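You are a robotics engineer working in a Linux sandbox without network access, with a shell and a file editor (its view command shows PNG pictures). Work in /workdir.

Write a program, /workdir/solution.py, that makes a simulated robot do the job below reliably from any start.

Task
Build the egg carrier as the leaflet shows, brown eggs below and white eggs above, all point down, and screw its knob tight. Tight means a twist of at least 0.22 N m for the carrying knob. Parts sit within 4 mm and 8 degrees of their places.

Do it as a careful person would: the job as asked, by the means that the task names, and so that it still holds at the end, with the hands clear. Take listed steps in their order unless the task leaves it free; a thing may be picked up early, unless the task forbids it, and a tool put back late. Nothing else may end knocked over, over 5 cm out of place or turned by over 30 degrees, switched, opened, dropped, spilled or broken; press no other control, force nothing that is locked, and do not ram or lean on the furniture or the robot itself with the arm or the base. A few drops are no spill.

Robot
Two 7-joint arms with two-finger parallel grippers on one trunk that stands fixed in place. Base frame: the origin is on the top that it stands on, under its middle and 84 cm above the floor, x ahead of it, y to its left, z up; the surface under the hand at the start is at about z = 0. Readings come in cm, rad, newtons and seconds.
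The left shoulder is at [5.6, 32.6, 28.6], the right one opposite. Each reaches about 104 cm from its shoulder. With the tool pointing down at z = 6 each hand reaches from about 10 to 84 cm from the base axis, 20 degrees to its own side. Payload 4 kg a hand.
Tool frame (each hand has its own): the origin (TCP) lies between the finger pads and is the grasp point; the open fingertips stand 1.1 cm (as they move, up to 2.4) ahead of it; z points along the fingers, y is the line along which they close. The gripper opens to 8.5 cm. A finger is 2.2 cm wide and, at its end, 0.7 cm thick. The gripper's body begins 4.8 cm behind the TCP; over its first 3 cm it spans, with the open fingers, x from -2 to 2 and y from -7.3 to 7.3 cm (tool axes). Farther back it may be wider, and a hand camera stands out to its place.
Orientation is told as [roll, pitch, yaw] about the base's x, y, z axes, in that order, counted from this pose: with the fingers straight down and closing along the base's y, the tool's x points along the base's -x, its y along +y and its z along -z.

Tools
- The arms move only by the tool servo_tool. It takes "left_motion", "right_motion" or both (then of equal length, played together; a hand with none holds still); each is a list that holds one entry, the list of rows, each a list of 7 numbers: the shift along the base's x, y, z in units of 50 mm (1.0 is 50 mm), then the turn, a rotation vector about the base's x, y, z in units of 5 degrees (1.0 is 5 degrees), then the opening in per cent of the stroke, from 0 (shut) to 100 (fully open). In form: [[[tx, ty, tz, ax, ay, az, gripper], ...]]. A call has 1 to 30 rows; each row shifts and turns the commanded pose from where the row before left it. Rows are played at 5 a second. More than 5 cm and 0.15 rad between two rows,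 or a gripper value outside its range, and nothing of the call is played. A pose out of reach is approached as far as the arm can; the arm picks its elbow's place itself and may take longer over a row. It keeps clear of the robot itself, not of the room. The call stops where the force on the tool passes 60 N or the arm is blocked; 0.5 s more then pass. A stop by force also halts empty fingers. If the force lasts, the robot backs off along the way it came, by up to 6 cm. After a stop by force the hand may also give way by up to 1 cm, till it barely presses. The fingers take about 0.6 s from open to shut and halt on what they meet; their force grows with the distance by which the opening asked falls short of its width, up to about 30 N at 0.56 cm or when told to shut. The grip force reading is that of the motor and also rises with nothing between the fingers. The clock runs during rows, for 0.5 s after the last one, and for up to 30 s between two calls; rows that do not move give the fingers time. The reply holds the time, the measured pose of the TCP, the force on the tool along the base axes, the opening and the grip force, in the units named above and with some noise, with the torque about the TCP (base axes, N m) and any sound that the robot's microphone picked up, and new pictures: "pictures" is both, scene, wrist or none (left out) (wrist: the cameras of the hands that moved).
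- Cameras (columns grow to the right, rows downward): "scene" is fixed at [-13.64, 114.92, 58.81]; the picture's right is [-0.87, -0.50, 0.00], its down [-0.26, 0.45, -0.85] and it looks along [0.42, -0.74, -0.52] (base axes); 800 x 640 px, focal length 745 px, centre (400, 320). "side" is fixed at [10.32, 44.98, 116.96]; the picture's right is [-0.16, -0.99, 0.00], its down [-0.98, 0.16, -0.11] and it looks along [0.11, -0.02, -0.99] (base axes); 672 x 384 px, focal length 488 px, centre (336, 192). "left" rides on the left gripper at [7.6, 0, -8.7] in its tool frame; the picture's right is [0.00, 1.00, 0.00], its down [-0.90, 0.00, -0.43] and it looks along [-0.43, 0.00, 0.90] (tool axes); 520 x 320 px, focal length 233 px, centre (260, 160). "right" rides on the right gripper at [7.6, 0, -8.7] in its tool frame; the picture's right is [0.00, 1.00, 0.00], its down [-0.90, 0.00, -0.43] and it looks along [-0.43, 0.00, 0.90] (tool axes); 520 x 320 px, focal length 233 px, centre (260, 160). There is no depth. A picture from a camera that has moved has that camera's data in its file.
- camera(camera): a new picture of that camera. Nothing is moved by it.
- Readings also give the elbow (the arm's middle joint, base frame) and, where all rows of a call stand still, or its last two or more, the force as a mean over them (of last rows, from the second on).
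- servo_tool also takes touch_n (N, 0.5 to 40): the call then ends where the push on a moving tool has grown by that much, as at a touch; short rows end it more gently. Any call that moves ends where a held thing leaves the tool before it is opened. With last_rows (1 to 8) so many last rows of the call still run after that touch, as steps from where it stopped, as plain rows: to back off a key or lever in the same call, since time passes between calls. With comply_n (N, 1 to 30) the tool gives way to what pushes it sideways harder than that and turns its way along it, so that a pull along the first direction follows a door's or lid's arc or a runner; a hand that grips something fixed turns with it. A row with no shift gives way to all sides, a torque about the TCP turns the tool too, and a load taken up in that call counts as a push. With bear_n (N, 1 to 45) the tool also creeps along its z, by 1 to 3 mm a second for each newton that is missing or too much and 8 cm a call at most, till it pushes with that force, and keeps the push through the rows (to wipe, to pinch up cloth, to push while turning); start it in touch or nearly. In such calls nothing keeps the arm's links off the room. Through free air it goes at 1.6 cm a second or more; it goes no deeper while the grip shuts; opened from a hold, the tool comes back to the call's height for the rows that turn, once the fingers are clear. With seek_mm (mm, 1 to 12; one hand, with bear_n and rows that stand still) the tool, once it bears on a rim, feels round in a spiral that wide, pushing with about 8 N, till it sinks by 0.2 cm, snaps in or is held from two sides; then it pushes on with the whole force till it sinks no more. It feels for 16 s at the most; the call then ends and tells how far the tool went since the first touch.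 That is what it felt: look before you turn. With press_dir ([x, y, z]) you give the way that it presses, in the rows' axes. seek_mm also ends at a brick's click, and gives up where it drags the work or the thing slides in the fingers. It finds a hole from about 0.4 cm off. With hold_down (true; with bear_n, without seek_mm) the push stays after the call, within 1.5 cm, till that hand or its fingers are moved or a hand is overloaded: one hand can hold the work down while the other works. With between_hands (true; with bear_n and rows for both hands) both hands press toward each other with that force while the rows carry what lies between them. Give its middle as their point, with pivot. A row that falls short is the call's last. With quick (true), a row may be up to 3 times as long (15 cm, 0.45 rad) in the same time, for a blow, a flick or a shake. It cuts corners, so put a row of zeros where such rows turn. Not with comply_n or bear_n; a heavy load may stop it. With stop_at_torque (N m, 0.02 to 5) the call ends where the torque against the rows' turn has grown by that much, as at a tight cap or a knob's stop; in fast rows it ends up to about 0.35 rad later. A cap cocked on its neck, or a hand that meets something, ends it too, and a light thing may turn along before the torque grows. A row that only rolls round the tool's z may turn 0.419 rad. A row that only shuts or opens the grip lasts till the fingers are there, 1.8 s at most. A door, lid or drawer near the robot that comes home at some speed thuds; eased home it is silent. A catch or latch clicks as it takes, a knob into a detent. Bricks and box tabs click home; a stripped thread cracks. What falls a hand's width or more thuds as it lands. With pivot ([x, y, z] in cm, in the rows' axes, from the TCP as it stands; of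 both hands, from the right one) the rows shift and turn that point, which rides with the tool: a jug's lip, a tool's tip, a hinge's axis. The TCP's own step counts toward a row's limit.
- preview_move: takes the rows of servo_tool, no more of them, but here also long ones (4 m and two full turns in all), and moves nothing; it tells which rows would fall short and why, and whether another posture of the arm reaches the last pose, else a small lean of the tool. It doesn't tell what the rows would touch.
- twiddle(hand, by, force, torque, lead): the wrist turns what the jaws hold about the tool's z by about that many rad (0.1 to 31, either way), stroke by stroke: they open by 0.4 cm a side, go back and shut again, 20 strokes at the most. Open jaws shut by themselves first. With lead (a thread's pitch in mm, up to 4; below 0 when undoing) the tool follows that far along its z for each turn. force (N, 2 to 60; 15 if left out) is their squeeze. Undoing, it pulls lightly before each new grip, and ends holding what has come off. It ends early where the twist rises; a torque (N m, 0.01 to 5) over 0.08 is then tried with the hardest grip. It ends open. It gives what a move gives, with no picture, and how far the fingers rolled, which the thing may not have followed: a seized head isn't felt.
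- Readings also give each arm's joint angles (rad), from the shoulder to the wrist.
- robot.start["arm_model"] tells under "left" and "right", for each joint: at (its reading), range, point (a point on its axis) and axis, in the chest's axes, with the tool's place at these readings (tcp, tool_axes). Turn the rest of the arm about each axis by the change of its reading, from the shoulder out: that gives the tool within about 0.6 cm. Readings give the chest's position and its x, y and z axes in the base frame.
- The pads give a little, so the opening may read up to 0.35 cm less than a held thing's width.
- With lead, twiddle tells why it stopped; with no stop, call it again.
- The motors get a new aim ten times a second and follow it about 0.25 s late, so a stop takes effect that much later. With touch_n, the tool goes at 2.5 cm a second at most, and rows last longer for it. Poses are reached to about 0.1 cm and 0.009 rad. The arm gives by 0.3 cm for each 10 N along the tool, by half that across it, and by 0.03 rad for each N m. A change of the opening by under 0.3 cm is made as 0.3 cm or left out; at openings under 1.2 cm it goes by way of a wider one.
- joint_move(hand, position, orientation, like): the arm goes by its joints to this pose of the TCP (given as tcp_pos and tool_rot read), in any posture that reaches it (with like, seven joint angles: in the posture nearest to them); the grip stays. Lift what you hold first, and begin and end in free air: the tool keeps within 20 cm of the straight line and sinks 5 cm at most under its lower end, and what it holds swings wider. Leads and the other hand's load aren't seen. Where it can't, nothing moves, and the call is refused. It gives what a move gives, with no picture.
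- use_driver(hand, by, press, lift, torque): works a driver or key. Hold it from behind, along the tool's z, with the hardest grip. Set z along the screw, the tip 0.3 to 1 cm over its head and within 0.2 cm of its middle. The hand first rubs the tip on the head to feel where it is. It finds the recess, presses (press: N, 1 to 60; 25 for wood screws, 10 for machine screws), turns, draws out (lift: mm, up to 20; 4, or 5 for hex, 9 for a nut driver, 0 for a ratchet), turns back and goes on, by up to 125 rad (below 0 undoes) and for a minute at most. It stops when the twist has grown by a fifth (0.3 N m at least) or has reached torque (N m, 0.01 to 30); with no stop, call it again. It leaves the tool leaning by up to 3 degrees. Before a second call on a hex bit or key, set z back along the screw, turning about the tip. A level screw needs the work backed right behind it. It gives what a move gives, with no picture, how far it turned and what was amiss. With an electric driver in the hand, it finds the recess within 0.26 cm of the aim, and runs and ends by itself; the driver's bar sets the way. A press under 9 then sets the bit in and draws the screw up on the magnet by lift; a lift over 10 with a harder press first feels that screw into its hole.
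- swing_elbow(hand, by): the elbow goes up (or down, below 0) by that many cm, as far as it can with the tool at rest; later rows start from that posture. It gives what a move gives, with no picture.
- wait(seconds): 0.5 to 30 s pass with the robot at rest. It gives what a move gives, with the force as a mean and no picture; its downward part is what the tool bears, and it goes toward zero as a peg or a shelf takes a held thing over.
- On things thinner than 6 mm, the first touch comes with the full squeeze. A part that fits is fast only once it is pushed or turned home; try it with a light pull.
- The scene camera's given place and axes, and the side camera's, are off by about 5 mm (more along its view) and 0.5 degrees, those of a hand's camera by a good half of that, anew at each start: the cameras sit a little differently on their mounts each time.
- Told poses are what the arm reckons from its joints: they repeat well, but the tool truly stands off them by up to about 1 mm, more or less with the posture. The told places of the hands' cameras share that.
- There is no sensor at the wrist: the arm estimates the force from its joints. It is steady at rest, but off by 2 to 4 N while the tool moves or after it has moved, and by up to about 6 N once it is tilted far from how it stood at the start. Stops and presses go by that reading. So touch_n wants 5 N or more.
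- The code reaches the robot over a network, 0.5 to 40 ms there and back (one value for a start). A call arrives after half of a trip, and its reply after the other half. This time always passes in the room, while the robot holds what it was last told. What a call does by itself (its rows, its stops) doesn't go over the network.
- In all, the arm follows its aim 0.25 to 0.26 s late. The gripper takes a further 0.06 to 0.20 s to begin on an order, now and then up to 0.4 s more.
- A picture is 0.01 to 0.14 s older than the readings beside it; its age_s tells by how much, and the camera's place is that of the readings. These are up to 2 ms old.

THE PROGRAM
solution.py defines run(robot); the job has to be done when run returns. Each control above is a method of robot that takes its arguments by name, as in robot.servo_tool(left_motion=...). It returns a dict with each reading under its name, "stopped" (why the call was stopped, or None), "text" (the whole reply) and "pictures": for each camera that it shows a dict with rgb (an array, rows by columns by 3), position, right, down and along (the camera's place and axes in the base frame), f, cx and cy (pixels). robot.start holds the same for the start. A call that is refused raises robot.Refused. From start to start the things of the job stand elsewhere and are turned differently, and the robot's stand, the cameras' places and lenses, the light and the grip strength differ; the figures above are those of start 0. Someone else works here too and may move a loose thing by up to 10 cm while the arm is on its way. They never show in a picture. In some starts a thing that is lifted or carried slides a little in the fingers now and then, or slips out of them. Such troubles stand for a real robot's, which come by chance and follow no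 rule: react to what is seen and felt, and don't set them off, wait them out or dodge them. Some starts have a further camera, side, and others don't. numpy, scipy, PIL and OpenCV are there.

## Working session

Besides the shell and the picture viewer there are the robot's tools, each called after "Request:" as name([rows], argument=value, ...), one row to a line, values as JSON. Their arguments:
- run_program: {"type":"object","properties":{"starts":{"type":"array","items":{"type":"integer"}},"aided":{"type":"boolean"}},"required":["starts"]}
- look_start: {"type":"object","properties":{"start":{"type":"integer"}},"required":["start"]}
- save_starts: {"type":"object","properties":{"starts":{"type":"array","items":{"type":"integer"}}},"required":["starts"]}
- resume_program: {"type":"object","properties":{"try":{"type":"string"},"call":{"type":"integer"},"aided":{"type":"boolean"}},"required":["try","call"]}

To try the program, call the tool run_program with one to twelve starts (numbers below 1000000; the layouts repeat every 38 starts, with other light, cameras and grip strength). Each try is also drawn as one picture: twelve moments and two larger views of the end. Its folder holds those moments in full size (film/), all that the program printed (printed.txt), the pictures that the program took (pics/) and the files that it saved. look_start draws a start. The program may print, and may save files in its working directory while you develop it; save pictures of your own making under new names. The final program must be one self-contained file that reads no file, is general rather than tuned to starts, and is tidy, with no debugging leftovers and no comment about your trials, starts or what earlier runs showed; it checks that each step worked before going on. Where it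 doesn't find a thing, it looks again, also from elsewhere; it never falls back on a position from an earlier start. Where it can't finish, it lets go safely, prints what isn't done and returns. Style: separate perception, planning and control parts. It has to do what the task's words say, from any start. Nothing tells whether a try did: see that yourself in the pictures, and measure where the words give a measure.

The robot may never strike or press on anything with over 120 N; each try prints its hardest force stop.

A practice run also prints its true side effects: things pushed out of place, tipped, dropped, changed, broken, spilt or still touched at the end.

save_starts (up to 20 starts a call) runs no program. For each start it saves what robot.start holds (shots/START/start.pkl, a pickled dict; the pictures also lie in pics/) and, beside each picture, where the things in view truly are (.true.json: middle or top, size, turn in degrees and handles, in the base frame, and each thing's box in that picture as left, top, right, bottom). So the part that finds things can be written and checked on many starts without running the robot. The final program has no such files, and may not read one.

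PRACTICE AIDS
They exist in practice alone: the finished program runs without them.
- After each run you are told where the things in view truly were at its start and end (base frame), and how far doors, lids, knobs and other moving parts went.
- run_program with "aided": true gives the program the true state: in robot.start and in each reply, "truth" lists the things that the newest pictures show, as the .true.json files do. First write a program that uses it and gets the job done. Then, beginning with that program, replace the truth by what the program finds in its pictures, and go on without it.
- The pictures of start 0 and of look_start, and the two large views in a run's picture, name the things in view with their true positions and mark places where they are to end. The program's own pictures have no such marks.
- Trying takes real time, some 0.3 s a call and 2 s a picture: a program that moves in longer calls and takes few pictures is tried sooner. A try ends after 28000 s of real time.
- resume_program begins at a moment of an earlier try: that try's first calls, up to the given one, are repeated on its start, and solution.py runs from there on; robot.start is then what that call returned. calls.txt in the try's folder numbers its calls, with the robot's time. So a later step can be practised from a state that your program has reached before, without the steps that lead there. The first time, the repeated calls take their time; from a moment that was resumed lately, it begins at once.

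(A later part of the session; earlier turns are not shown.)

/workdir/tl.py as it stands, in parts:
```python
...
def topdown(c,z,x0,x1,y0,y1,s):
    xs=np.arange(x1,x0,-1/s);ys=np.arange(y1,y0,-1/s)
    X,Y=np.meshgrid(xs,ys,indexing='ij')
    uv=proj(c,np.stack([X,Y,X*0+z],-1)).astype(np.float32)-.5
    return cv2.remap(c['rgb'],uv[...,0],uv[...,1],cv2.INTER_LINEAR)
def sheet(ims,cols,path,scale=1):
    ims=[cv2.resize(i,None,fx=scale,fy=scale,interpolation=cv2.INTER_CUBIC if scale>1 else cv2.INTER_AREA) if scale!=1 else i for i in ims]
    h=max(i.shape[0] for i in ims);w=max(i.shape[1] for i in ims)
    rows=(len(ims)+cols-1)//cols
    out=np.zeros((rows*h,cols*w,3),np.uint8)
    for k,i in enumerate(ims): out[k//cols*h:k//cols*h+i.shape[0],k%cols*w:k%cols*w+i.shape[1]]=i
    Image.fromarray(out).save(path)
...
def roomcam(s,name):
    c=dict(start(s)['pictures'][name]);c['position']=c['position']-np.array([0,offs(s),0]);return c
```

```bash
cd /workdir && ls -la . src view runs && cat src/a_head.py src/b_parts.py
```

```text
.:
total 84
drwxr-xr-x  8 agent agent 4096 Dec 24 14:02 .
drwxr-xr-x 22 root  root  4096 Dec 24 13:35 ..
-rw-r--r--  1 agent agent 1837 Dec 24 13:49 base_x.py
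-rw-r--r--  1 agent agent 1671 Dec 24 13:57 kin_t.py
-rw-r--r--  1 agent agent 4300 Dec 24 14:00 meas.py
-rw-r--r--  1 agent agent 2872 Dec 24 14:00 meas1.py
-rw-r--r--  1 agent agent 3069 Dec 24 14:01 meas2.py
-rw-r--r--  1 agent agent 1006 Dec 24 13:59 ov_t.py
drwxr-xr-x  2 agent agent 4096 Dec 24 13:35 pics
-rw-r--r--  1 agent agent  840 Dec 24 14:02 room2.py
-rw-r--r--  1 agent agent 1469 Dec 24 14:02 room3.py
-rw-r--r--  1 agent agent 1258 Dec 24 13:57 room_t.py
drwxr-xr-x  4 agent agent 4096 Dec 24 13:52 runs
drwxr-xr-x 40 agent agent 4096 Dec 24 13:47 shots
-rw-r--r--  1 agent agent 3055 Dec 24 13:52 solution.py
drwxr-xr-x  2 agent agent 4096 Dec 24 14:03 src
drwxr-xr-x  3 agent agent 4096 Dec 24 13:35 start0
-rw-r--r--  1 agent agent 1796 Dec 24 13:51 tl.py
-rw-r--r--  1 agent agent  316 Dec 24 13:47 tools_truth.py
drwxr-xr-x  2 agent agent 4096 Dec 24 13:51 view

runs:
total 16
drwxr-xr-x 4 agent agent 4096 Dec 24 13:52 .
drwxr-xr-x 8 agent agent 4096 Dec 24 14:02 ..
drwxr-xr-x 4 agent agent 4096 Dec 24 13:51 003_start0
drwxr-xr-x 4 agent agent 4096 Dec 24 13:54 004_start0

src:
total 36
drwxr-xr-x 2 agent agent 4096 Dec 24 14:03 .
drwxr-xr-x 8 agent agent 4096 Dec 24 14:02 ..
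-rw-r--r-- 1 agent agent 1911 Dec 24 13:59 a_head.py
-rw-r--r-- 1 agent agent 9277 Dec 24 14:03 b_parts.py
-rw-r--r-- 1 agent agent 8197 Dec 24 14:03 c_robot.py

view:
total 34624
drwxr-xr-x 2 agent agent    4096 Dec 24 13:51 .
drwxr-xr-x 8 agent agent    4096 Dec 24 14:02 ..
-rw-r--r-- 1 agent agent 2975165 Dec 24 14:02 a.png
-rw-r--r-- 1 agent agent 2197096 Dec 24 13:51 b.png
-rw-r--r-- 1 agent agent 1309532 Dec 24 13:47 leaf0.png
-rw-r--r-- 1 agent agent 3156653 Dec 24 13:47 sc0.png
-rw-r--r-- 1 agent agent 3178561 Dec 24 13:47 sc12.png
-rw-r--r-- 1 agent agent 3034647 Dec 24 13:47 sc16.png
-rw-r--r-- 1 agent agent 3061161 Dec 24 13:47 sc20.png
-rw-r--r-- 1 agent agent 3056723 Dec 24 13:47 sc24.png
-rw-r--r-- 1 agent agent 3029005 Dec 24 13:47 sc28.png
-rw-r--r-- 1 agent agent 3062529 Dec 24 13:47 sc32.png
-rw-r--r-- 1 agent agent 1463299 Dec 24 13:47 sc36.png
-rw-r--r-- 1 agent agent 2931541 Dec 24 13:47 sc4.png
-rw-r--r-- 1 agent agent 2963649 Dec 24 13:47 sc8.png
"""Builds the egg carrier of the leaflet with two arms and their hand cameras.

The file has five parts: models (parts, robot, kitchen), perception, planning,
control, and the job itself.  Lengths are in cm, in the robot's base frame.
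"""
from dataclasses import dataclass, field, replace

import cv2
import numpy as np
from scipy.spatial.transform import Rotation

X, Y, UP = np.eye(3)
TOOL_DOWN = np.diag([-1.0, 1.0, -1.0])


def unit(v):
    v = np.asarray(v, float)
    return v / np.maximum(np.linalg.norm(v, axis=-1, keepdims=True), 1e-12)


def length(v):
    return np.sqrt((np.asarray(v, float) ** 2).sum(-1))


def turn(rotvec):
    return Rotation.from_rotvec(rotvec).as_matrix()


def turn_between(a, b):
    """Rotation vector(s) that take the orientation a to the orientation b."""
    return Rotation.from_matrix(b @ np.swapaxes(a, -1, -2)).as_rotvec()


def spin(degrees):
    """Rotation(s) about the vertical."""
    return turn(np.multiply.outer(np.radians(degrees), UP))


def upright_to(axis):
    """The least rotation that takes the vertical to this axis."""
    normal = np.cross(UP, axis)
    if length(normal) < 1e-9:
        return np.eye(3) if axis[2] > 0 else turn(np.pi * X)
    return turn(unit(normal) * np.arctan2(length(normal), axis[2]))


def angle(a, b):
    """Angle between two directions, in degrees."""
    return np.degrees(np.arccos(np.clip((unit(a) * unit(b)).sum(-1), -1, 1)))


def tool_axes(heading, tilt):
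    """Tool orientation(s): turned by heading about the vertical, and tilted about the
    closing line so that the camera sinks (tilt > 0) or rises (tilt < 0).  In degrees."""
    return spin(heading) @ turn(np.multiply.outer(-np.radians(tilt), Y)) @ TOOL_DOWN


def circle(radius, z=0.0, n=48, centre=(0.0, 0.0)):
    a = np.arange(n) * 2 * np.pi / n
    return np.stack([centre[0] + radius * np.cos(a), centre[1] + radius * np.sin(a), np.full(n, z)], 1)
# =============================================================================
# Models: the parts and the kitchen
# =============================================================================

@dataclass(frozen=True, eq=False)
class Solid:
    """A box, drum or egg-like ellipsoid, with the berth that the robot gives it."""
    form: str
    p: np.ndarray
    half: tuple
    R: np.ndarray = field(default_factory=lambda: np.eye(3))
    berth: float = 0.0

    def distance(self, points):
        local, half = (points - self.p) @ self.R, np.array(self.half)
        if self.form == "egg":
            scaled = length(local / half)
            return scaled * (scaled - 1) / np.maximum(length(local / half ** 2), 1e-9)
        if self.form == "drum":
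            out = np.stack([length(local[..., :2]) - half[0], np.abs(local[..., 2]) - half[2]], -1)
        else:
            out = np.abs(local) - half
        return length(np.maximum(out, 0)) + np.minimum(out.max(-1), 0)


def box(low, high, berth=0.0):
    low, high = np.array(low, float), np.array(high, float)
    return Solid("box", (low + high) / 2, tuple((high - low) / 2), berth=berth)


def bar(a, b, radius, berth=0.0):
    a, b = np.array(a, float), np.array(b, float)
    return Solid("drum", (a + b) / 2, (radius, radius, length(b - a) / 2), upright_to(unit(b - a)), berth)


@dataclass(frozen=True)
class Shape:
    """A round part: stacked drums (radius, from, to) about its middle, and a ring of six holes."""
    height: float
    drums: tuple = ()
    bore: float = 0.0
    hole_ring: float = 0.0
    hole_radius: float = 0.0

    @property
    def radius(self):
        return max((drum[0] for drum in self.drums), default=EGG_RADIUS)


EGG_RADIUS, EGG_HALF, EGG_TAPER = 2.14, 2.85, 0.105
EGG_WAIST = 0.3                     # the widest ring lies this far above an egg's middle
POST_RADIUS, POST_TOP_RADIUS = 0.45, 0.3
SHAPES = {
    "brown egg": Shape(2 * EGG_HALF),
    "white egg": Shape(2 * EGG_HALF),
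    "short spacer": Shape(2.0, ((1.0, -1.0, 1.0),), bore=0.5),
    "long spacer": Shape(4.2, ((1.0, -2.1, 2.1),), bore=0.5),
    "plate": Shape(2.2, ((7.8, -1.1, -0.75), (1.1, -0.75, 1.1)), 0.5, 5.3, 1.85),
    "lid": Shape(2.2, ((5.8, -1.1, -0.75), (1.1, -0.75, 1.1)), 0.5, 3.6, 0.8),
    "knob": Shape(3.6, ((0.95, -1.8, -0.2), (1.78, -0.2, 1.4), (1.3, 1.4, 1.8))),
    "stand": Shape(1.2, ((6.0, -0.6, 0.6), (POST_RADIUS, 0.6, 19.0))),
    "tray": Shape(2.0, hole_radius=1.8),
}
TRAY_HALF = (12.2, 9.2, 1.0)
TRAY_HOLES = np.array([(x, y, 1.0) for x in (-9, -3, 3, 9) for y in (-6, 0, 6)], float)
TRAY_SEAT, PLATE_SEAT = 1.2, 1.1    # an egg's middle above the hole that it sits in
MAT_TOP = 1.4


@dataclass(eq=False)
class Part:
    """A thing of the job; the third column of R is its axis, up when it is the right way up."""
    kind: str
    p: np.ndarray
    R: np.ndarray = field(default_factory=lambda: np.eye(3))

    @property
    def shape(self):
        return SHAPES[self.kind]

    @property
    def axis(self):
        return self.R[:, 2]

    @property
    def lean(self):
        return angle(self.axis, UP)

    @property
    def is_egg(self):
        return self.kind.endswith("egg")

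    @property
    def is_spacer(self):
        return self.kind.endswith("spacer")

    def at(self, local):
        return self.p + np.asarray(local, float) @ self.R.T

    def moved(self, p, R):
        """This part, given in the frame p, R, as seen from the base."""
        return Part(self.kind, p + R @ self.p, R @ self.R)

    def seen_from(self, p, R):
        return Part(self.kind, (self.p - p) @ R, R.T @ self.R)

    def holes(self):
        if self.kind == "tray":
            return self.at(TRAY_HOLES)
        return self.at(circle(self.shape.hole_ring, self.shape.drums[0][2], 6))

    def solids(self, berth=0.0):
        if self.is_egg:
            return [Solid("egg", self.at(0.12 * UP), (EGG_RADIUS + 0.02,) * 2 + (EGG_HALF - 0.05,), self.R, berth)]
        if self.kind == "tray":
            return [Solid("box", self.p, TRAY_HALF, self.R, berth)]
        return [Solid("drum", self.at((a + b) / 2 * UP), (r, r, (b - a) / 2), self.R, berth)
                for r, a, b in self.shape.drums]

    def balls(self):
        """Balls (x, y, z, radius) that outline the part."""
        if self.is_egg:
            local = [(0, 0, 0.3, EGG_RADIUS), (0, 0, 1.0, 1.85), (0, 0, -0.6, 1.9), (0, 0, -1.35, 1.5)]
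        else:
            local = [(x, y, z, 0.0) for r, a, b in self.shape.drums for z in np.linspace(a, b, 1 + round(b - a))
                     for x, y, _ in circle(r, n=max(8, round(5 * r)))]
            local += [(x, y, z, 0.3) for r, a, _ in self.shape.drums for ring in np.arange(2.0, r - 0.5, 1.6)
                      for x, y, z in circle(ring, a + 0.3, round(3.5 * ring))]
        local = np.array(local, float)
        return np.hstack([self.at(local[:, :3]), local[:, 3:]])


class Kitchen:
    """The fixed furnishing round the mat.  The robot stands somewhere along the counter, so
    all of it is laid out from the place of the carrier's stand, which the cameras give."""

    def __init__(self, origin):
        self.origin = np.array([origin[0], origin[1], 0.0])
        self.mat = self._box((-9.0, -57.5, 0), (21.0, 29.5, MAT_TOP))
        self.counter = self._box((-35, -170, -10), (45, 31.5, 0))
        slope = turn(np.radians(28) * Y)
        self.leaflet = Solid("box", self.origin + (31.4, -19.8, 13.5), (0.5, 21.0, 15.6), slope, 0.15)
        self.pegs = [self._post(16.4, y, 0.35, 2.5, 0.15) for y in (-22.5, -16.5, -10.5)]
        self.clutter = [
            self._post(34.3, 11.8, 6.2, 17.5, 0.4),            # canister
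            self._post(26.0, -52.0, 3.7, 24.0, 0.6),           # washing-up liquid
            self._post(33.0, -46.5, 4.8, 29.5, 0.6),           # spray bottle
            self._post(23.5, -65.0, 6.0, 16.5, 0.6),           # jug
            self._box((-8.5, -99, 0), (19.5, -71, 11.5), 0.6),  # pan
            self._box((20, -130, 0), (45, -68, 22), 1.0),      # colander and tubs
            self._box((30, -68, 0), (45, -50, 32), 1.0),       # bottles
        ]
        self.walls = [
            self._box((13.7, -10.5, 46.5), (45, 46, 140), 1.2),   # shelf with the dish rack
            self._box((15.5, -115, 45.5), (45, -10, 140), 1.2),   # spice shelves
            self._box((28, -13, 36), (45, -7, 47), 1.0),          # shelf brackets
            self._box((44, -200, -10), (60, 200, 140), 1.5),      # back wall
            self._box((19.5, 44.5, -84), (45, 160, 140), 1.5),    # side wall
        ]

    def _box(self, low, high, berth=0.0):
        return box(self.origin + low, self.origin + high, berth)

    def _post(self, x, y, radius, height, berth):
        return bar(self.origin + (x, y, 0), self.origin + (x, y, height), radius, berth)

    def solids(self):
        return [self.mat, self.counter, self.leaflet] + self.pegs + self.clutter + self.walls

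    def floor(self, p):
        """Height of the surface under these points."""
        inside = (np.abs(np.asarray(p)[..., :2] - self.mat.p[:2]) < self.mat.half[:2]).all(-1)
        return np.where(inside, MAT_TOP, 0.0)


class Obstacles:
    """Distances to a set of solids."""

    def __init__(self, solids):
        self.solids = list(solids)
        middles = np.array([s.p for s in self.solids]).reshape(-1, 3)
        spans = np.array([np.abs(s.R) @ s.half + s.berth for s in self.solids]).reshape(-1, 3)
        self.low, self.high = middles - spans, middles + spans

    def clearance(self, centres, radii, limit=3.0):
        """The least gap, up to the limit, of each of n groups of balls (n, m, 3)."""
        gaps = np.full(len(centres), limit)
        if not len(centres):
            return gaps
        reach = np.broadcast_to(radii, centres.shape[1:2]) + limit
        low, high = (centres - reach[:, None]).min(1), (centres + reach[:, None]).max(1)
        near = ((low[:, None] < self.high) & (high[:, None] > self.low)).all(2)
        for k in np.flatnonzero(near.any(0)):
            rows, solid = near[:, k], self.solids[k]
            gaps[rows] = np.minimum(gaps[rows], (solid.distance(centres[rows]) - radii).min(1) - solid.berth)
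        return gaps

    def hide(self, points, eye):
        """Which of the points cannot be seen from the eye."""
        hidden = np.zeros(len(points), bool)
        if not len(points):
            return hidden
        way, far = unit(eye - points), length(eye - points)
        low, high = np.minimum(points.min(0), eye), np.maximum(points.max(0), eye)
        for k in np.flatnonzero(((low < self.high) & (high > self.low)).all(1)):
            solid = self.solids[k]
            offset, size = solid.p - points, length(solid.half) if solid.form != "egg" else EGG_HALF
            along = (offset * way).sum(1)
            rows = np.flatnonzero(~hidden & (length(offset) ** 2 - along ** 2 < size ** 2) & (along > -size))
            if not len(rows):
                continue
            t = np.maximum(along[rows] - size, 0.12)
            for _ in range(10):
                gap = solid.distance(points[rows] + t[:, None] * way[rows])
                t = t + np.maximum(gap, 0)
            hidden[rows] = (gap < 0.06) & (t < far[rows] - 2.5)
        return hidden
```

```bash
cd /workdir && cat src/c_robot.py base_x.py tl.py tools_truth.py
```

```text
# =============================================================================
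# Models: the robot
# =============================================================================

FULL_OPENING = 8.53
CAMERA_AT = np.array([7.6, 0.0, -8.7])
CAMERA_LOOKS = unit([-0.43, 0.0, 0.90])


def finger_advance(opening):
    """How much farther ahead the fingers stand at this opening than when fully open."""
    return np.sqrt(5.75 ** 2 - (3.7 - (FULL_OPENING - opening) / 2) ** 2) - 4.4


def finger_tip(opening):
    return 1.1 + finger_advance(opening)


def finger_pads(opening):
    """Points on the two finger ends, in the tool frame."""
    tip, inner = finger_tip(opening), opening / 2
    return np.array([(x, side * y, tip - back, 0.0) for side in (-1, 1) for y in (inner, inner + 0.75)
                     for x in (-1.1, 0.0, 1.1) for back in (0.0, 0.9, 1.9, 3.0)])


def hand_balls(opening):
    """Balls (x, y, z, radius) that cover the hand behind its finger ends, in the tool frame."""
    advance, half = finger_advance(opening), opening / 2
    knuckle = np.array([half + 2.45, advance - 4.0])
    crank = np.array([6.2 - 0.21 * (FULL_OPENING - opening) / 2, -8.7 + 0.55 * (FULL_OPENING - opening) / 2])
    joint, pivot = np.array([half + 0.8, advance - 3.3]), np.array([1.3, -7.7])
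    links = [(np.array([half + 0.7, advance - 1.6]), 0.6, 0.6), (joint, 1.3, 0.7)]
    links += [(joint + (pivot - joint) * t, 1.35, 0.65) for t in (0.25, 0.5, 0.75, 1.0)]
    links += [((joint + knuckle) / 2, 0.6, 0.8)]
    links += [(knuckle + (crank - knuckle) * t, 0.6, 0.85) for t in (0.0, 0.33, 0.67, 1.0)]
    balls = [(x * wide, side * y, z, r) for (y, z), wide, r in links for side in (-1, 1) for x in (-1, 1)]
    balls += [(0, y, -8.2, 1.9) for y in (-2.3, 0, 2.3)]
    balls += [(x, y, -10.4, 1.3) for x, y, _ in circle(2.5, n=8)]
    balls += [(0, 0, z, 4.0) for z in (-13.0, -16.0, -19.0, -22.0)]
    balls += [(0, 0, -26.0, 5.0), (-3.0, 0, -11.5, 1.4)]
    balls += [(5.0, 0, -10.9, 1.1), (8.0, 0, -9.6, 2.0)]
    balls += [(5.6, y, -15.0, 1.8) for y in (-3.3, -1.1, 1.1, 3.3)]
    return np.array(balls, float)


def hand_body(opening):
    return np.vstack([finger_pads(opening), hand_balls(opening)])


def carried(balls, p, R):
    """Balls given in the tool frame, for the tool poses p, R: centres (n, m, 3)."""
    return p[:, None] + balls[:, :3] @ np.swapaxes(R, 1, 2)


class Chain:
    """Kinematics of one arm, for many postures at once."""

    LINK_BALLS = [(1, 3, 0.3, 5.8), (1, 3, 0.5, 5.6), (1, 3, 0.7, 5.8), (1, 3, 0.86, 6.0), (1, 3, 1.0, 6.8),
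                  (3, 5, 0.22, 6.0), (3, 5, 0.42, 5.0), (3, 5, 0.62, 4.8), (3, 5, 0.82, 5.2), (3, 5, 1.0, 5.7)]

    def __init__(self, model, chest):
        R, shift, points, axes = np.eye(3), np.zeros(3), [], []
        for point, axis, at in zip(np.array(model["point"]), model["axis"], model["at"]):
            points.append(R @ point + shift)
            axes.append(R @ axis)
            back = turn(-at * unit(axis))
            shift, R = shift + R @ (point - back @ point), R @ back
        points.append(R @ model["tcp"] + shift)
        self.base = points[0] + chest
        self.links = np.diff(points, axis=0)
        self.signs = np.sign(np.sum(axes, axis=1))
        self.low, self.high = np.array(model["range"]).T
        rise = self.links[:, 2]
        self.shoulder = self.base + rise[0] * UP
        self.upper, self.fore, self.hand = rise[1:3].sum(), rise[3:5].sum(), rise[5:7].sum()

    def frames(self, q):
        """Tool position, tool orientation, and a point and the direction of each joint's axis."""
        q = np.atleast_2d(q) * self.signs
        cos, sin = np.cos(q)[..., None], np.sin(q)[..., None]
        x, y, z, p = (np.tile(v, (len(q), 1)) for v in (X, Y, UP, self.base))
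        points, axes = [], []
        for i, link in enumerate(self.links):
            c, s = cos[:, i], sin[:, i]
            points.append(p)
            axes.append((y if i % 2 else z) * self.signs[i])
            if i % 2:
                z, x = c * z + s * x, c * x - s * z
            else:
                x, y = c * x + s * y, c * y - s * x
            p = p + x * link[0] + y * link[1] + z * link[2]
        return p, np.stack([-x, -y, z], 2), np.stack(points, 1), np.stack(axes, 1)

    def link_balls(self, points):
        centres = [points[:, a] + (points[:, b] - points[:, a]) * t for a, b, t, _ in self.LINK_BALLS]
        return np.stack(centres, 1), np.array([ball[3] for ball in self.LINK_BALLS])

    def track(self, q, p, R, steps=2):
        """Least joint motion from q to the poses p, R, as the servo does it; also the miss."""
        for step in range(steps + 1):
            now, axes_now, points, axes = self.frames(q)
            error = np.hstack([(p - now) / 100, 0.5 * np.cross(axes_now, R, axis=1).sum(2)])
            if step == steps:
                return q, length(error * [100, 100, 100, 30, 30, 30])
            J = np.concatenate([np.cross(axes, now[:, None] - points) / 100, axes], 2)
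            gram = np.swapaxes(J, 1, 2) @ J + 1e-5 * np.eye(6)
            q = q + np.clip((J @ np.linalg.solve(gram, error[..., None]))[..., 0], -0.4, 0.4)

    def slack(self, q):
        """How far the nearest joint is from its end, in rad."""
        return np.minimum(q - self.low, self.high - q).min(-1)

    def postures(self, p, R, swivels=(-70, -45, -20, 0, 20, 45, 70), slack=0.04):
        """All postures with the elbow at these swivel angles (0 is up) that reach the poses.
        Returns the index of the pose and the joint angles of each."""
        reach = p - self.hand * R[:, :, 2] - self.shoulder
        span = length(reach)
        index = np.repeat(np.flatnonzero((span > 23) & (span < self.upper + self.fore - 1.0)), len(swivels))
        swivel = np.radians(np.resize(swivels, len(index)))[:, None]
        span, along = span[index, None], unit(reach[index])
        aside = unit(np.cross(along, UP))
        out = np.cos(swivel) * np.cross(aside, along) + np.sin(swivel) * aside
        cos = (self.upper ** 2 + span ** 2 - self.fore ** 2) / (2 * self.upper * span)
        upper = cos * along + np.sqrt(1 - cos ** 2) * out
        fore = unit(span * along - self.upper * upper)
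        hinge = unit(np.cross(upper, fore))
        first = np.stack([np.cross(hinge, upper), hinge, upper], 2)
        second = np.stack([np.cross(hinge, fore), hinge, fore], 1) @ (R[index] * [-1, -1, 1])
        bend = np.radians(angle(upper, fore))[:, None]
        q = np.vstack([np.hstack([a, bend, b]) for a in self._euler(first) for b in self._euler(second)])
        q, index = (q * self.signs + np.pi) % (2 * np.pi) - np.pi, np.tile(index, 4)
        near = self.slack(q) > -0.05
        q, index = q[near], index[near]
        if len(q):
            q, miss = self.track(q, p[index], R[index], steps=3)
            good = (miss < 0.03) & (self.slack(q) > slack)
            q, index = q[good], index[good]
        return index, q

    @staticmethod
    def _euler(R):
        angles = np.stack([np.arctan2(R[:, 1, 2], R[:, 0, 2]), np.arccos(np.clip(R[:, 2, 2], -1, 1)),
                           np.arctan2(R[:, 2, 1], -R[:, 2, 0])], 1)
        return angles, angles * [1, -1, 1] + [np.pi, 0, np.pi]


CAMERA_MAST = [bar((-2, 0, 0), (-2, 0, 13), 6.0, 0.8), box((-13.5, -3.5, 10), (8.5, 6.5, 16), 0.8),
               bar((-1.5, 0, 13), (-22, 0, 100), 2.5, 1.5)]


def column(chain):
    """An arm's pedestal and shoulder."""
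    x, y, z = chain.shoulder
    return [bar((x, y, 0), (x, y, z - 7), 4.8, 0.3), box((x - 6.5, y - 3, 0), (x, y + 3, 10), 0.3),
            Solid("egg", chain.shoulder - UP, (6.8, 6.8, 8.0), berth=0.3)]


def arm_solids(chain, q):
    """An arm at rest, as an obstacle for the other one."""
    p, R, points, _ = (a[0] for a in chain.frames(q))
    overhang = 6 * unit(points[3] - points[1]), 5 * unit(points[5] - points[3])
    return column(chain) + [bar(points[1], points[3] + overhang[0], 6.5, 1.5),
                            bar(points[3], points[5] + overhang[1], 6.0, 1.5),
                            bar(points[5], p - 12 * R[:, 2], 5.0, 1.5),
                            Solid("box", p + R @ (3, 0, -7), (7.0, 7.3, 9.5), R, 1.5)]
import time, pickle
import numpy as np, cv2
from scipy.spatial.transform import Rotation as Rot
R0=np.diag([-1.,1,-1])
def rpy(r): return Rot.from_euler('xyz',r).as_matrix()@R0
def deg(r,p,y): return rpy(np.radians([r,p,y]))
CAM_P=np.array([7.66,0,-8.62]); 
CAM_A=np.array([-0.4288,0,0.9034])
class Arm:
    def __init__(s,robot,side):
        s.robot=robot;s.side=side;s.r=robot.start;s.grip=100.;s.sync()
    def sync(s):
        s.p,s.R=s.pose()
    def pose(s):
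        return np.array(s.r[s.side+'_tcp_pos']),rpy(s.r[s.side+'_tool_rot'])
    def rows(s,p,R,step=3.,turn=.1):
        dp=np.array(p,float)-s.p;w=Rot.from_matrix(R@s.R.T).as_rotvec()
        n=max(1,int(np.ceil(max(np.linalg.norm(dp)/step,np.linalg.norm(w)/turn))))
        s.p=np.array(p,float);s.R=R
        return [list(dp/5/n)+list(np.degrees(w)/5/n)+[s.grip] for _ in range(n)]
    def play(s,rows,**k):
        for i in range(0,len(rows),30):
            s.r=s.robot.servo_tool(**{s.side+'_motion':[[[float(x) for x in r] for r in rows[i:i+30]]]},**k)
            if s.r['stopped']:
                print('STOP',s.r['stopped']);s.sync();break
        return s.r
    def go(s,p,R=None,step=3.,turn=.1,**k):
        if R is None:R=s.R
        s.play(s.rows(p,R,step,turn),**k)
        a,B=s.pose()
        print(s.side,'go',np.round(p,2),'err',np.round(a-p,2),np.round(Rot.from_matrix(B@R.T).as_rotvec(),3),'q',s.r[s.side+'_joint angles'],'F',s.r[s.side+'_force'],'t',s.r['time_s'])
        return s.r
    def fingers(s,g,n=2):
        s.grip=g;s.play([[0]*6+[g]]*n)
        print('grip',g,s.r[s.side+'_gripper_width'],s.r[s.side+'_gripper_force'])
    def shot(s):
        return s.robot.camera(camera=s.side)['pictures'][s.side]
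    def look(s,target,dist,R):
        cam=np.array(target,float)-dist*(R@CAM_A)
        s.go(cam-R@CAM_P,R)
        return s.shot()
import json,glob,pickle,numpy as np,cv2
from PIL import Image
from tools_truth import *
def loadpic(path):
    c=json.load(open(path.replace('.png','.json')))
    c={k:(np.array(v,float) if isinstance(v,list) else v) for k,v in c.items()}
    c['rgb']=np.array(Image.open(path).convert('RGB'))
    return c
def ray(c,u,v):
    d=c['along']+c['right']*(u-c['cx'])/c['f']+c['down']*(v-c['cy'])/c['f']
    return d/np.linalg.norm(d)
def onz(c,u,v,z):
    d=ray(c,u,v); return c['position']+d*(z-c['position'][2])/d[2]
def proj(c,P):
    P=np.asarray(P,float)-c['position']
    w=P@c['along']
    return np.stack([c['cx']+c['f']*(P@c['right'])/w,c['cy']+c['f']*(P@c['down'])/w],-1)
def tri(obs):
    A=np.zeros((3,3));b=np.zeros(3)
    for c,u,v in obs:
        d=ray(c,u,v);M=np.eye(3)-np.outer(d,d);A+=M;b+=M@c['position']
    return np.linalg.solve(A,b)
def topdown(c,z,x0,x1,y0,y1,s):
    xs=np.arange(x1,x0,-1/s);ys=np.arange(y1,y0,-1/s)
    X,Y=np.meshgrid(xs,ys,indexing='ij')
    uv=proj(c,np.stack([X,Y,X*0+z],-1)).astype(np.float32)-.5
    return cv2.remap(c['rgb'],uv[...,0],uv[...,1],cv2.INTER_LINEAR)
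def sheet(ims,cols,path,scale=1):
    ims=[cv2.resize(i,None,fx=scale,fy=scale,interpolation=cv2.INTER_CUBIC if scale>1 else cv2.INTER_AREA) if scale!=1 else i for i in ims]
    h=max(i.shape[0] for i in ims);w=max(i.shape[1] for i in ims)
    rows=(len(ims)+cols-1)//cols
    out=np.zeros((rows*h,cols*w,3),np.uint8)
    for k,i in enumerate(ims): out[k//cols*h:k//cols*h+i.shape[0],k%cols*w:k%cols*w+i.shape[1]]=i
    Image.fromarray(out).save(path)
def offs(s):
    return min(t['centre'][1] for t in truth(s) if abs(t['centre'][2]-4.6)<.1 and t['tilt']<3)-64.8
def roomcam(s,name):
    c=dict(start(s)['pictures'][name]);c['position']=c['position']-np.array([0,offs(s),0]);return c
import json,glob,pickle,numpy as np
def truth(s):
    th={}
    for f in sorted(glob.glob(f'shots/{s}/pics/*.true.json')):
        for t in json.load(open(f))['things']:
            th[(t['name'],tuple(t['centre']))]=t
    return list(th.values())
def start(s): return pickle.load(open(f'shots/{s}/start.pkl','rb'))
```

View /workdir/start0/pics/000_scene.png

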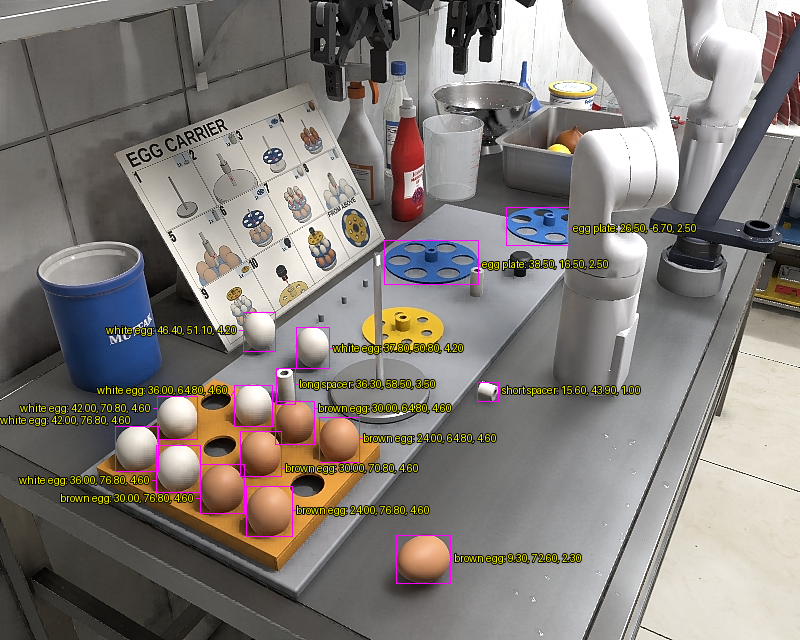

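View /workdir/view/leaf0.png

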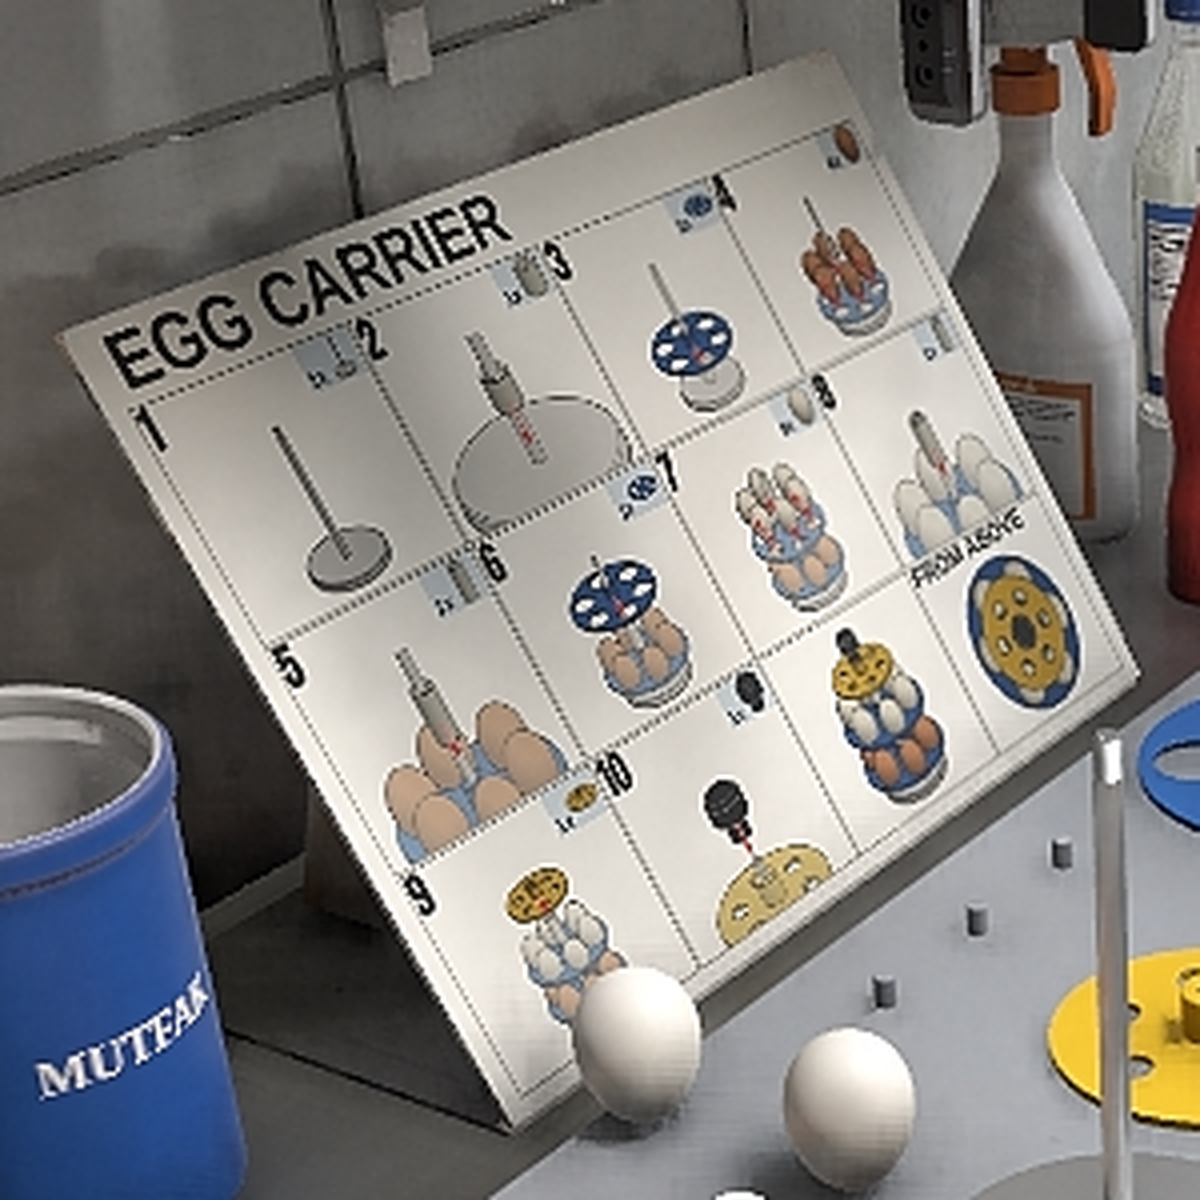

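```bash
cd /workdir && cat solution.py | sed -n 1,200p | tail -40; cat runs/004_start0/calls.txt | head -50; ls runs/004_start0/pics
```

```text
        print('grip',g,s.r[s.side+'_gripper_width'],s.r[s.side+'_gripper_force'])
    def shot(s):
        return s.robot.camera(camera=s.side)['pictures'][s.side]
    def look(s,target,dist,R):
        cam=np.array(target,float)-dist*(R@CAM_A)
        s.go(cam-R@CAM_P,R)
        return s.shot()
def run(robot):
    L=Arm(robot,'left');Rr=Arm(robot,'right')
    Rr.go([33,-25,32])
    L.go([32,45,32],deg(0,0,0))
    # rod top
    L.look([26.3,51,21],13,deg(0,0,0))
    L.go([32.5,51,19.5+6],deg(0,0,0))
    L.go([34,51,19.5+6],deg(0,0,0))
    L.go([34,51,19.5],deg(0,0,0));L.shot()
    L.go([34,51,30],deg(0,0,0))
    L.go([26.3,44,30],deg(-60,0,0)@Rot.from_euler('z',0).as_matrix())
    L.go([26.3,44,30],deg(0,0,0))
    L.go([33,35,14],deg(0,0,0));L.shot()
    L.go([36,36.5,7],deg(0,-8,0));L.shot()
    L.go([40,16.5,18],deg(0,-10,0))
    L.go([42,16.5,7],deg(0,-10,0));L.shot()
    L.go([33,21,12],deg(0,0,0))
    L.go([34,21.5,5.5],deg(0,0,0));L.shot()
    L.go([33,21,14],deg(0,0,0))
    L.go([30,12,12],deg(0,0,0))
    L.go([30,12,6.5],deg(0,0,0));L.shot()
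    L.go([30,12,25],deg(0,0,0))
    L.go([20,30,30],deg(0,0,60)) if 0 else None
    # side views with the right hand
    L.go([30,45,32],deg(0,0,0))
    L.go([22,70,32],deg(0,0,0))
    Rr.go([30,-10,25],deg(0,0,0))
    Rr.go([30,-5,20],deg(0,-50,90))
    Rr.go([26,8,9],deg(0,-65,90));Rr.shot()
    Rr.go([27,15,12],deg(0,-65,90));Rr.shot()
    Rr.go([27,30,20],deg(0,-80,70))
    Rr.go([26.3,47,17],deg(0,-90,80));Rr.shot()
    print(Rr.r['text'])
1 2.9 s servo_tool
2 4.0 s servo_tool
3 5.4 s servo_tool
4 5.4 s camera
5 6.3 s servo_tool
6 7.0 s servo_tool
7 7.9 s servo_tool
8 8.0 s camera
9 9.3 s servo_tool
10 10.8 s servo_tool
11 13.5 s servo_tool
12 15.5 s servo_tool
13 15.5 s camera
14 16.6 s servo_tool
15 16.6 s camera
16 18.7 s servo_tool
17 20.1 s servo_tool
18 20.1 s camera
19 21.4 s servo_tool
20 22.7 s servo_tool
21 22.7 s camera
22 23.8 s servo_tool
23 25.1 s servo_tool
24 26.1 s servo_tool
25 26.1 s camera
26 28.0 s servo_tool
27 30.9 s servo_tool
28 33.4 s servo_tool
29 35.3 s servo_tool
30 42.7 s servo_tool
31 45.7 s servo_tool
32 45.7 s camera
33 47.0 s servo_tool
34 47.0 s camera
35 50.3 s servo_tool
36 52.4 s servo_tool
37 52.4 s camera
000_left.json
000_left.png
000_right.json
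000_right.png
000_scene.json
000_scene.png
000_side.json
000_side.png
005_left.json
005_left.png
009_left.json
009_left.png
015_left.json
015_left.png
018_left.json
018_left.png
021_left.json
021_left.png
025_left.json
025_left.png
029_left.json
029_left.png
039_right.json
039_right.png
041_right.json
041_right.png
045_right.json
045_right.png
```

```bash
cd /workdir && cat > /tmp/v.py <<'E'
import sys; sys.path.insert(0,'/workdir')
from tl import *
for g in range(0,38,10):
    ims=[]
    for s in range(g,min(38,g+10)):
        c=roomcam(s,'scene')
        im=topdown(c,2.0,0,62,-22,88,7.2).copy()
        cv2.putText(im,str(s),(5,25),0,.9,(255,0,0),2)
        ims.append(im)
    sheet(ims,2,f'view/td{g}.png')
E
python /tmp/v.py
```

```text
(no output)
```

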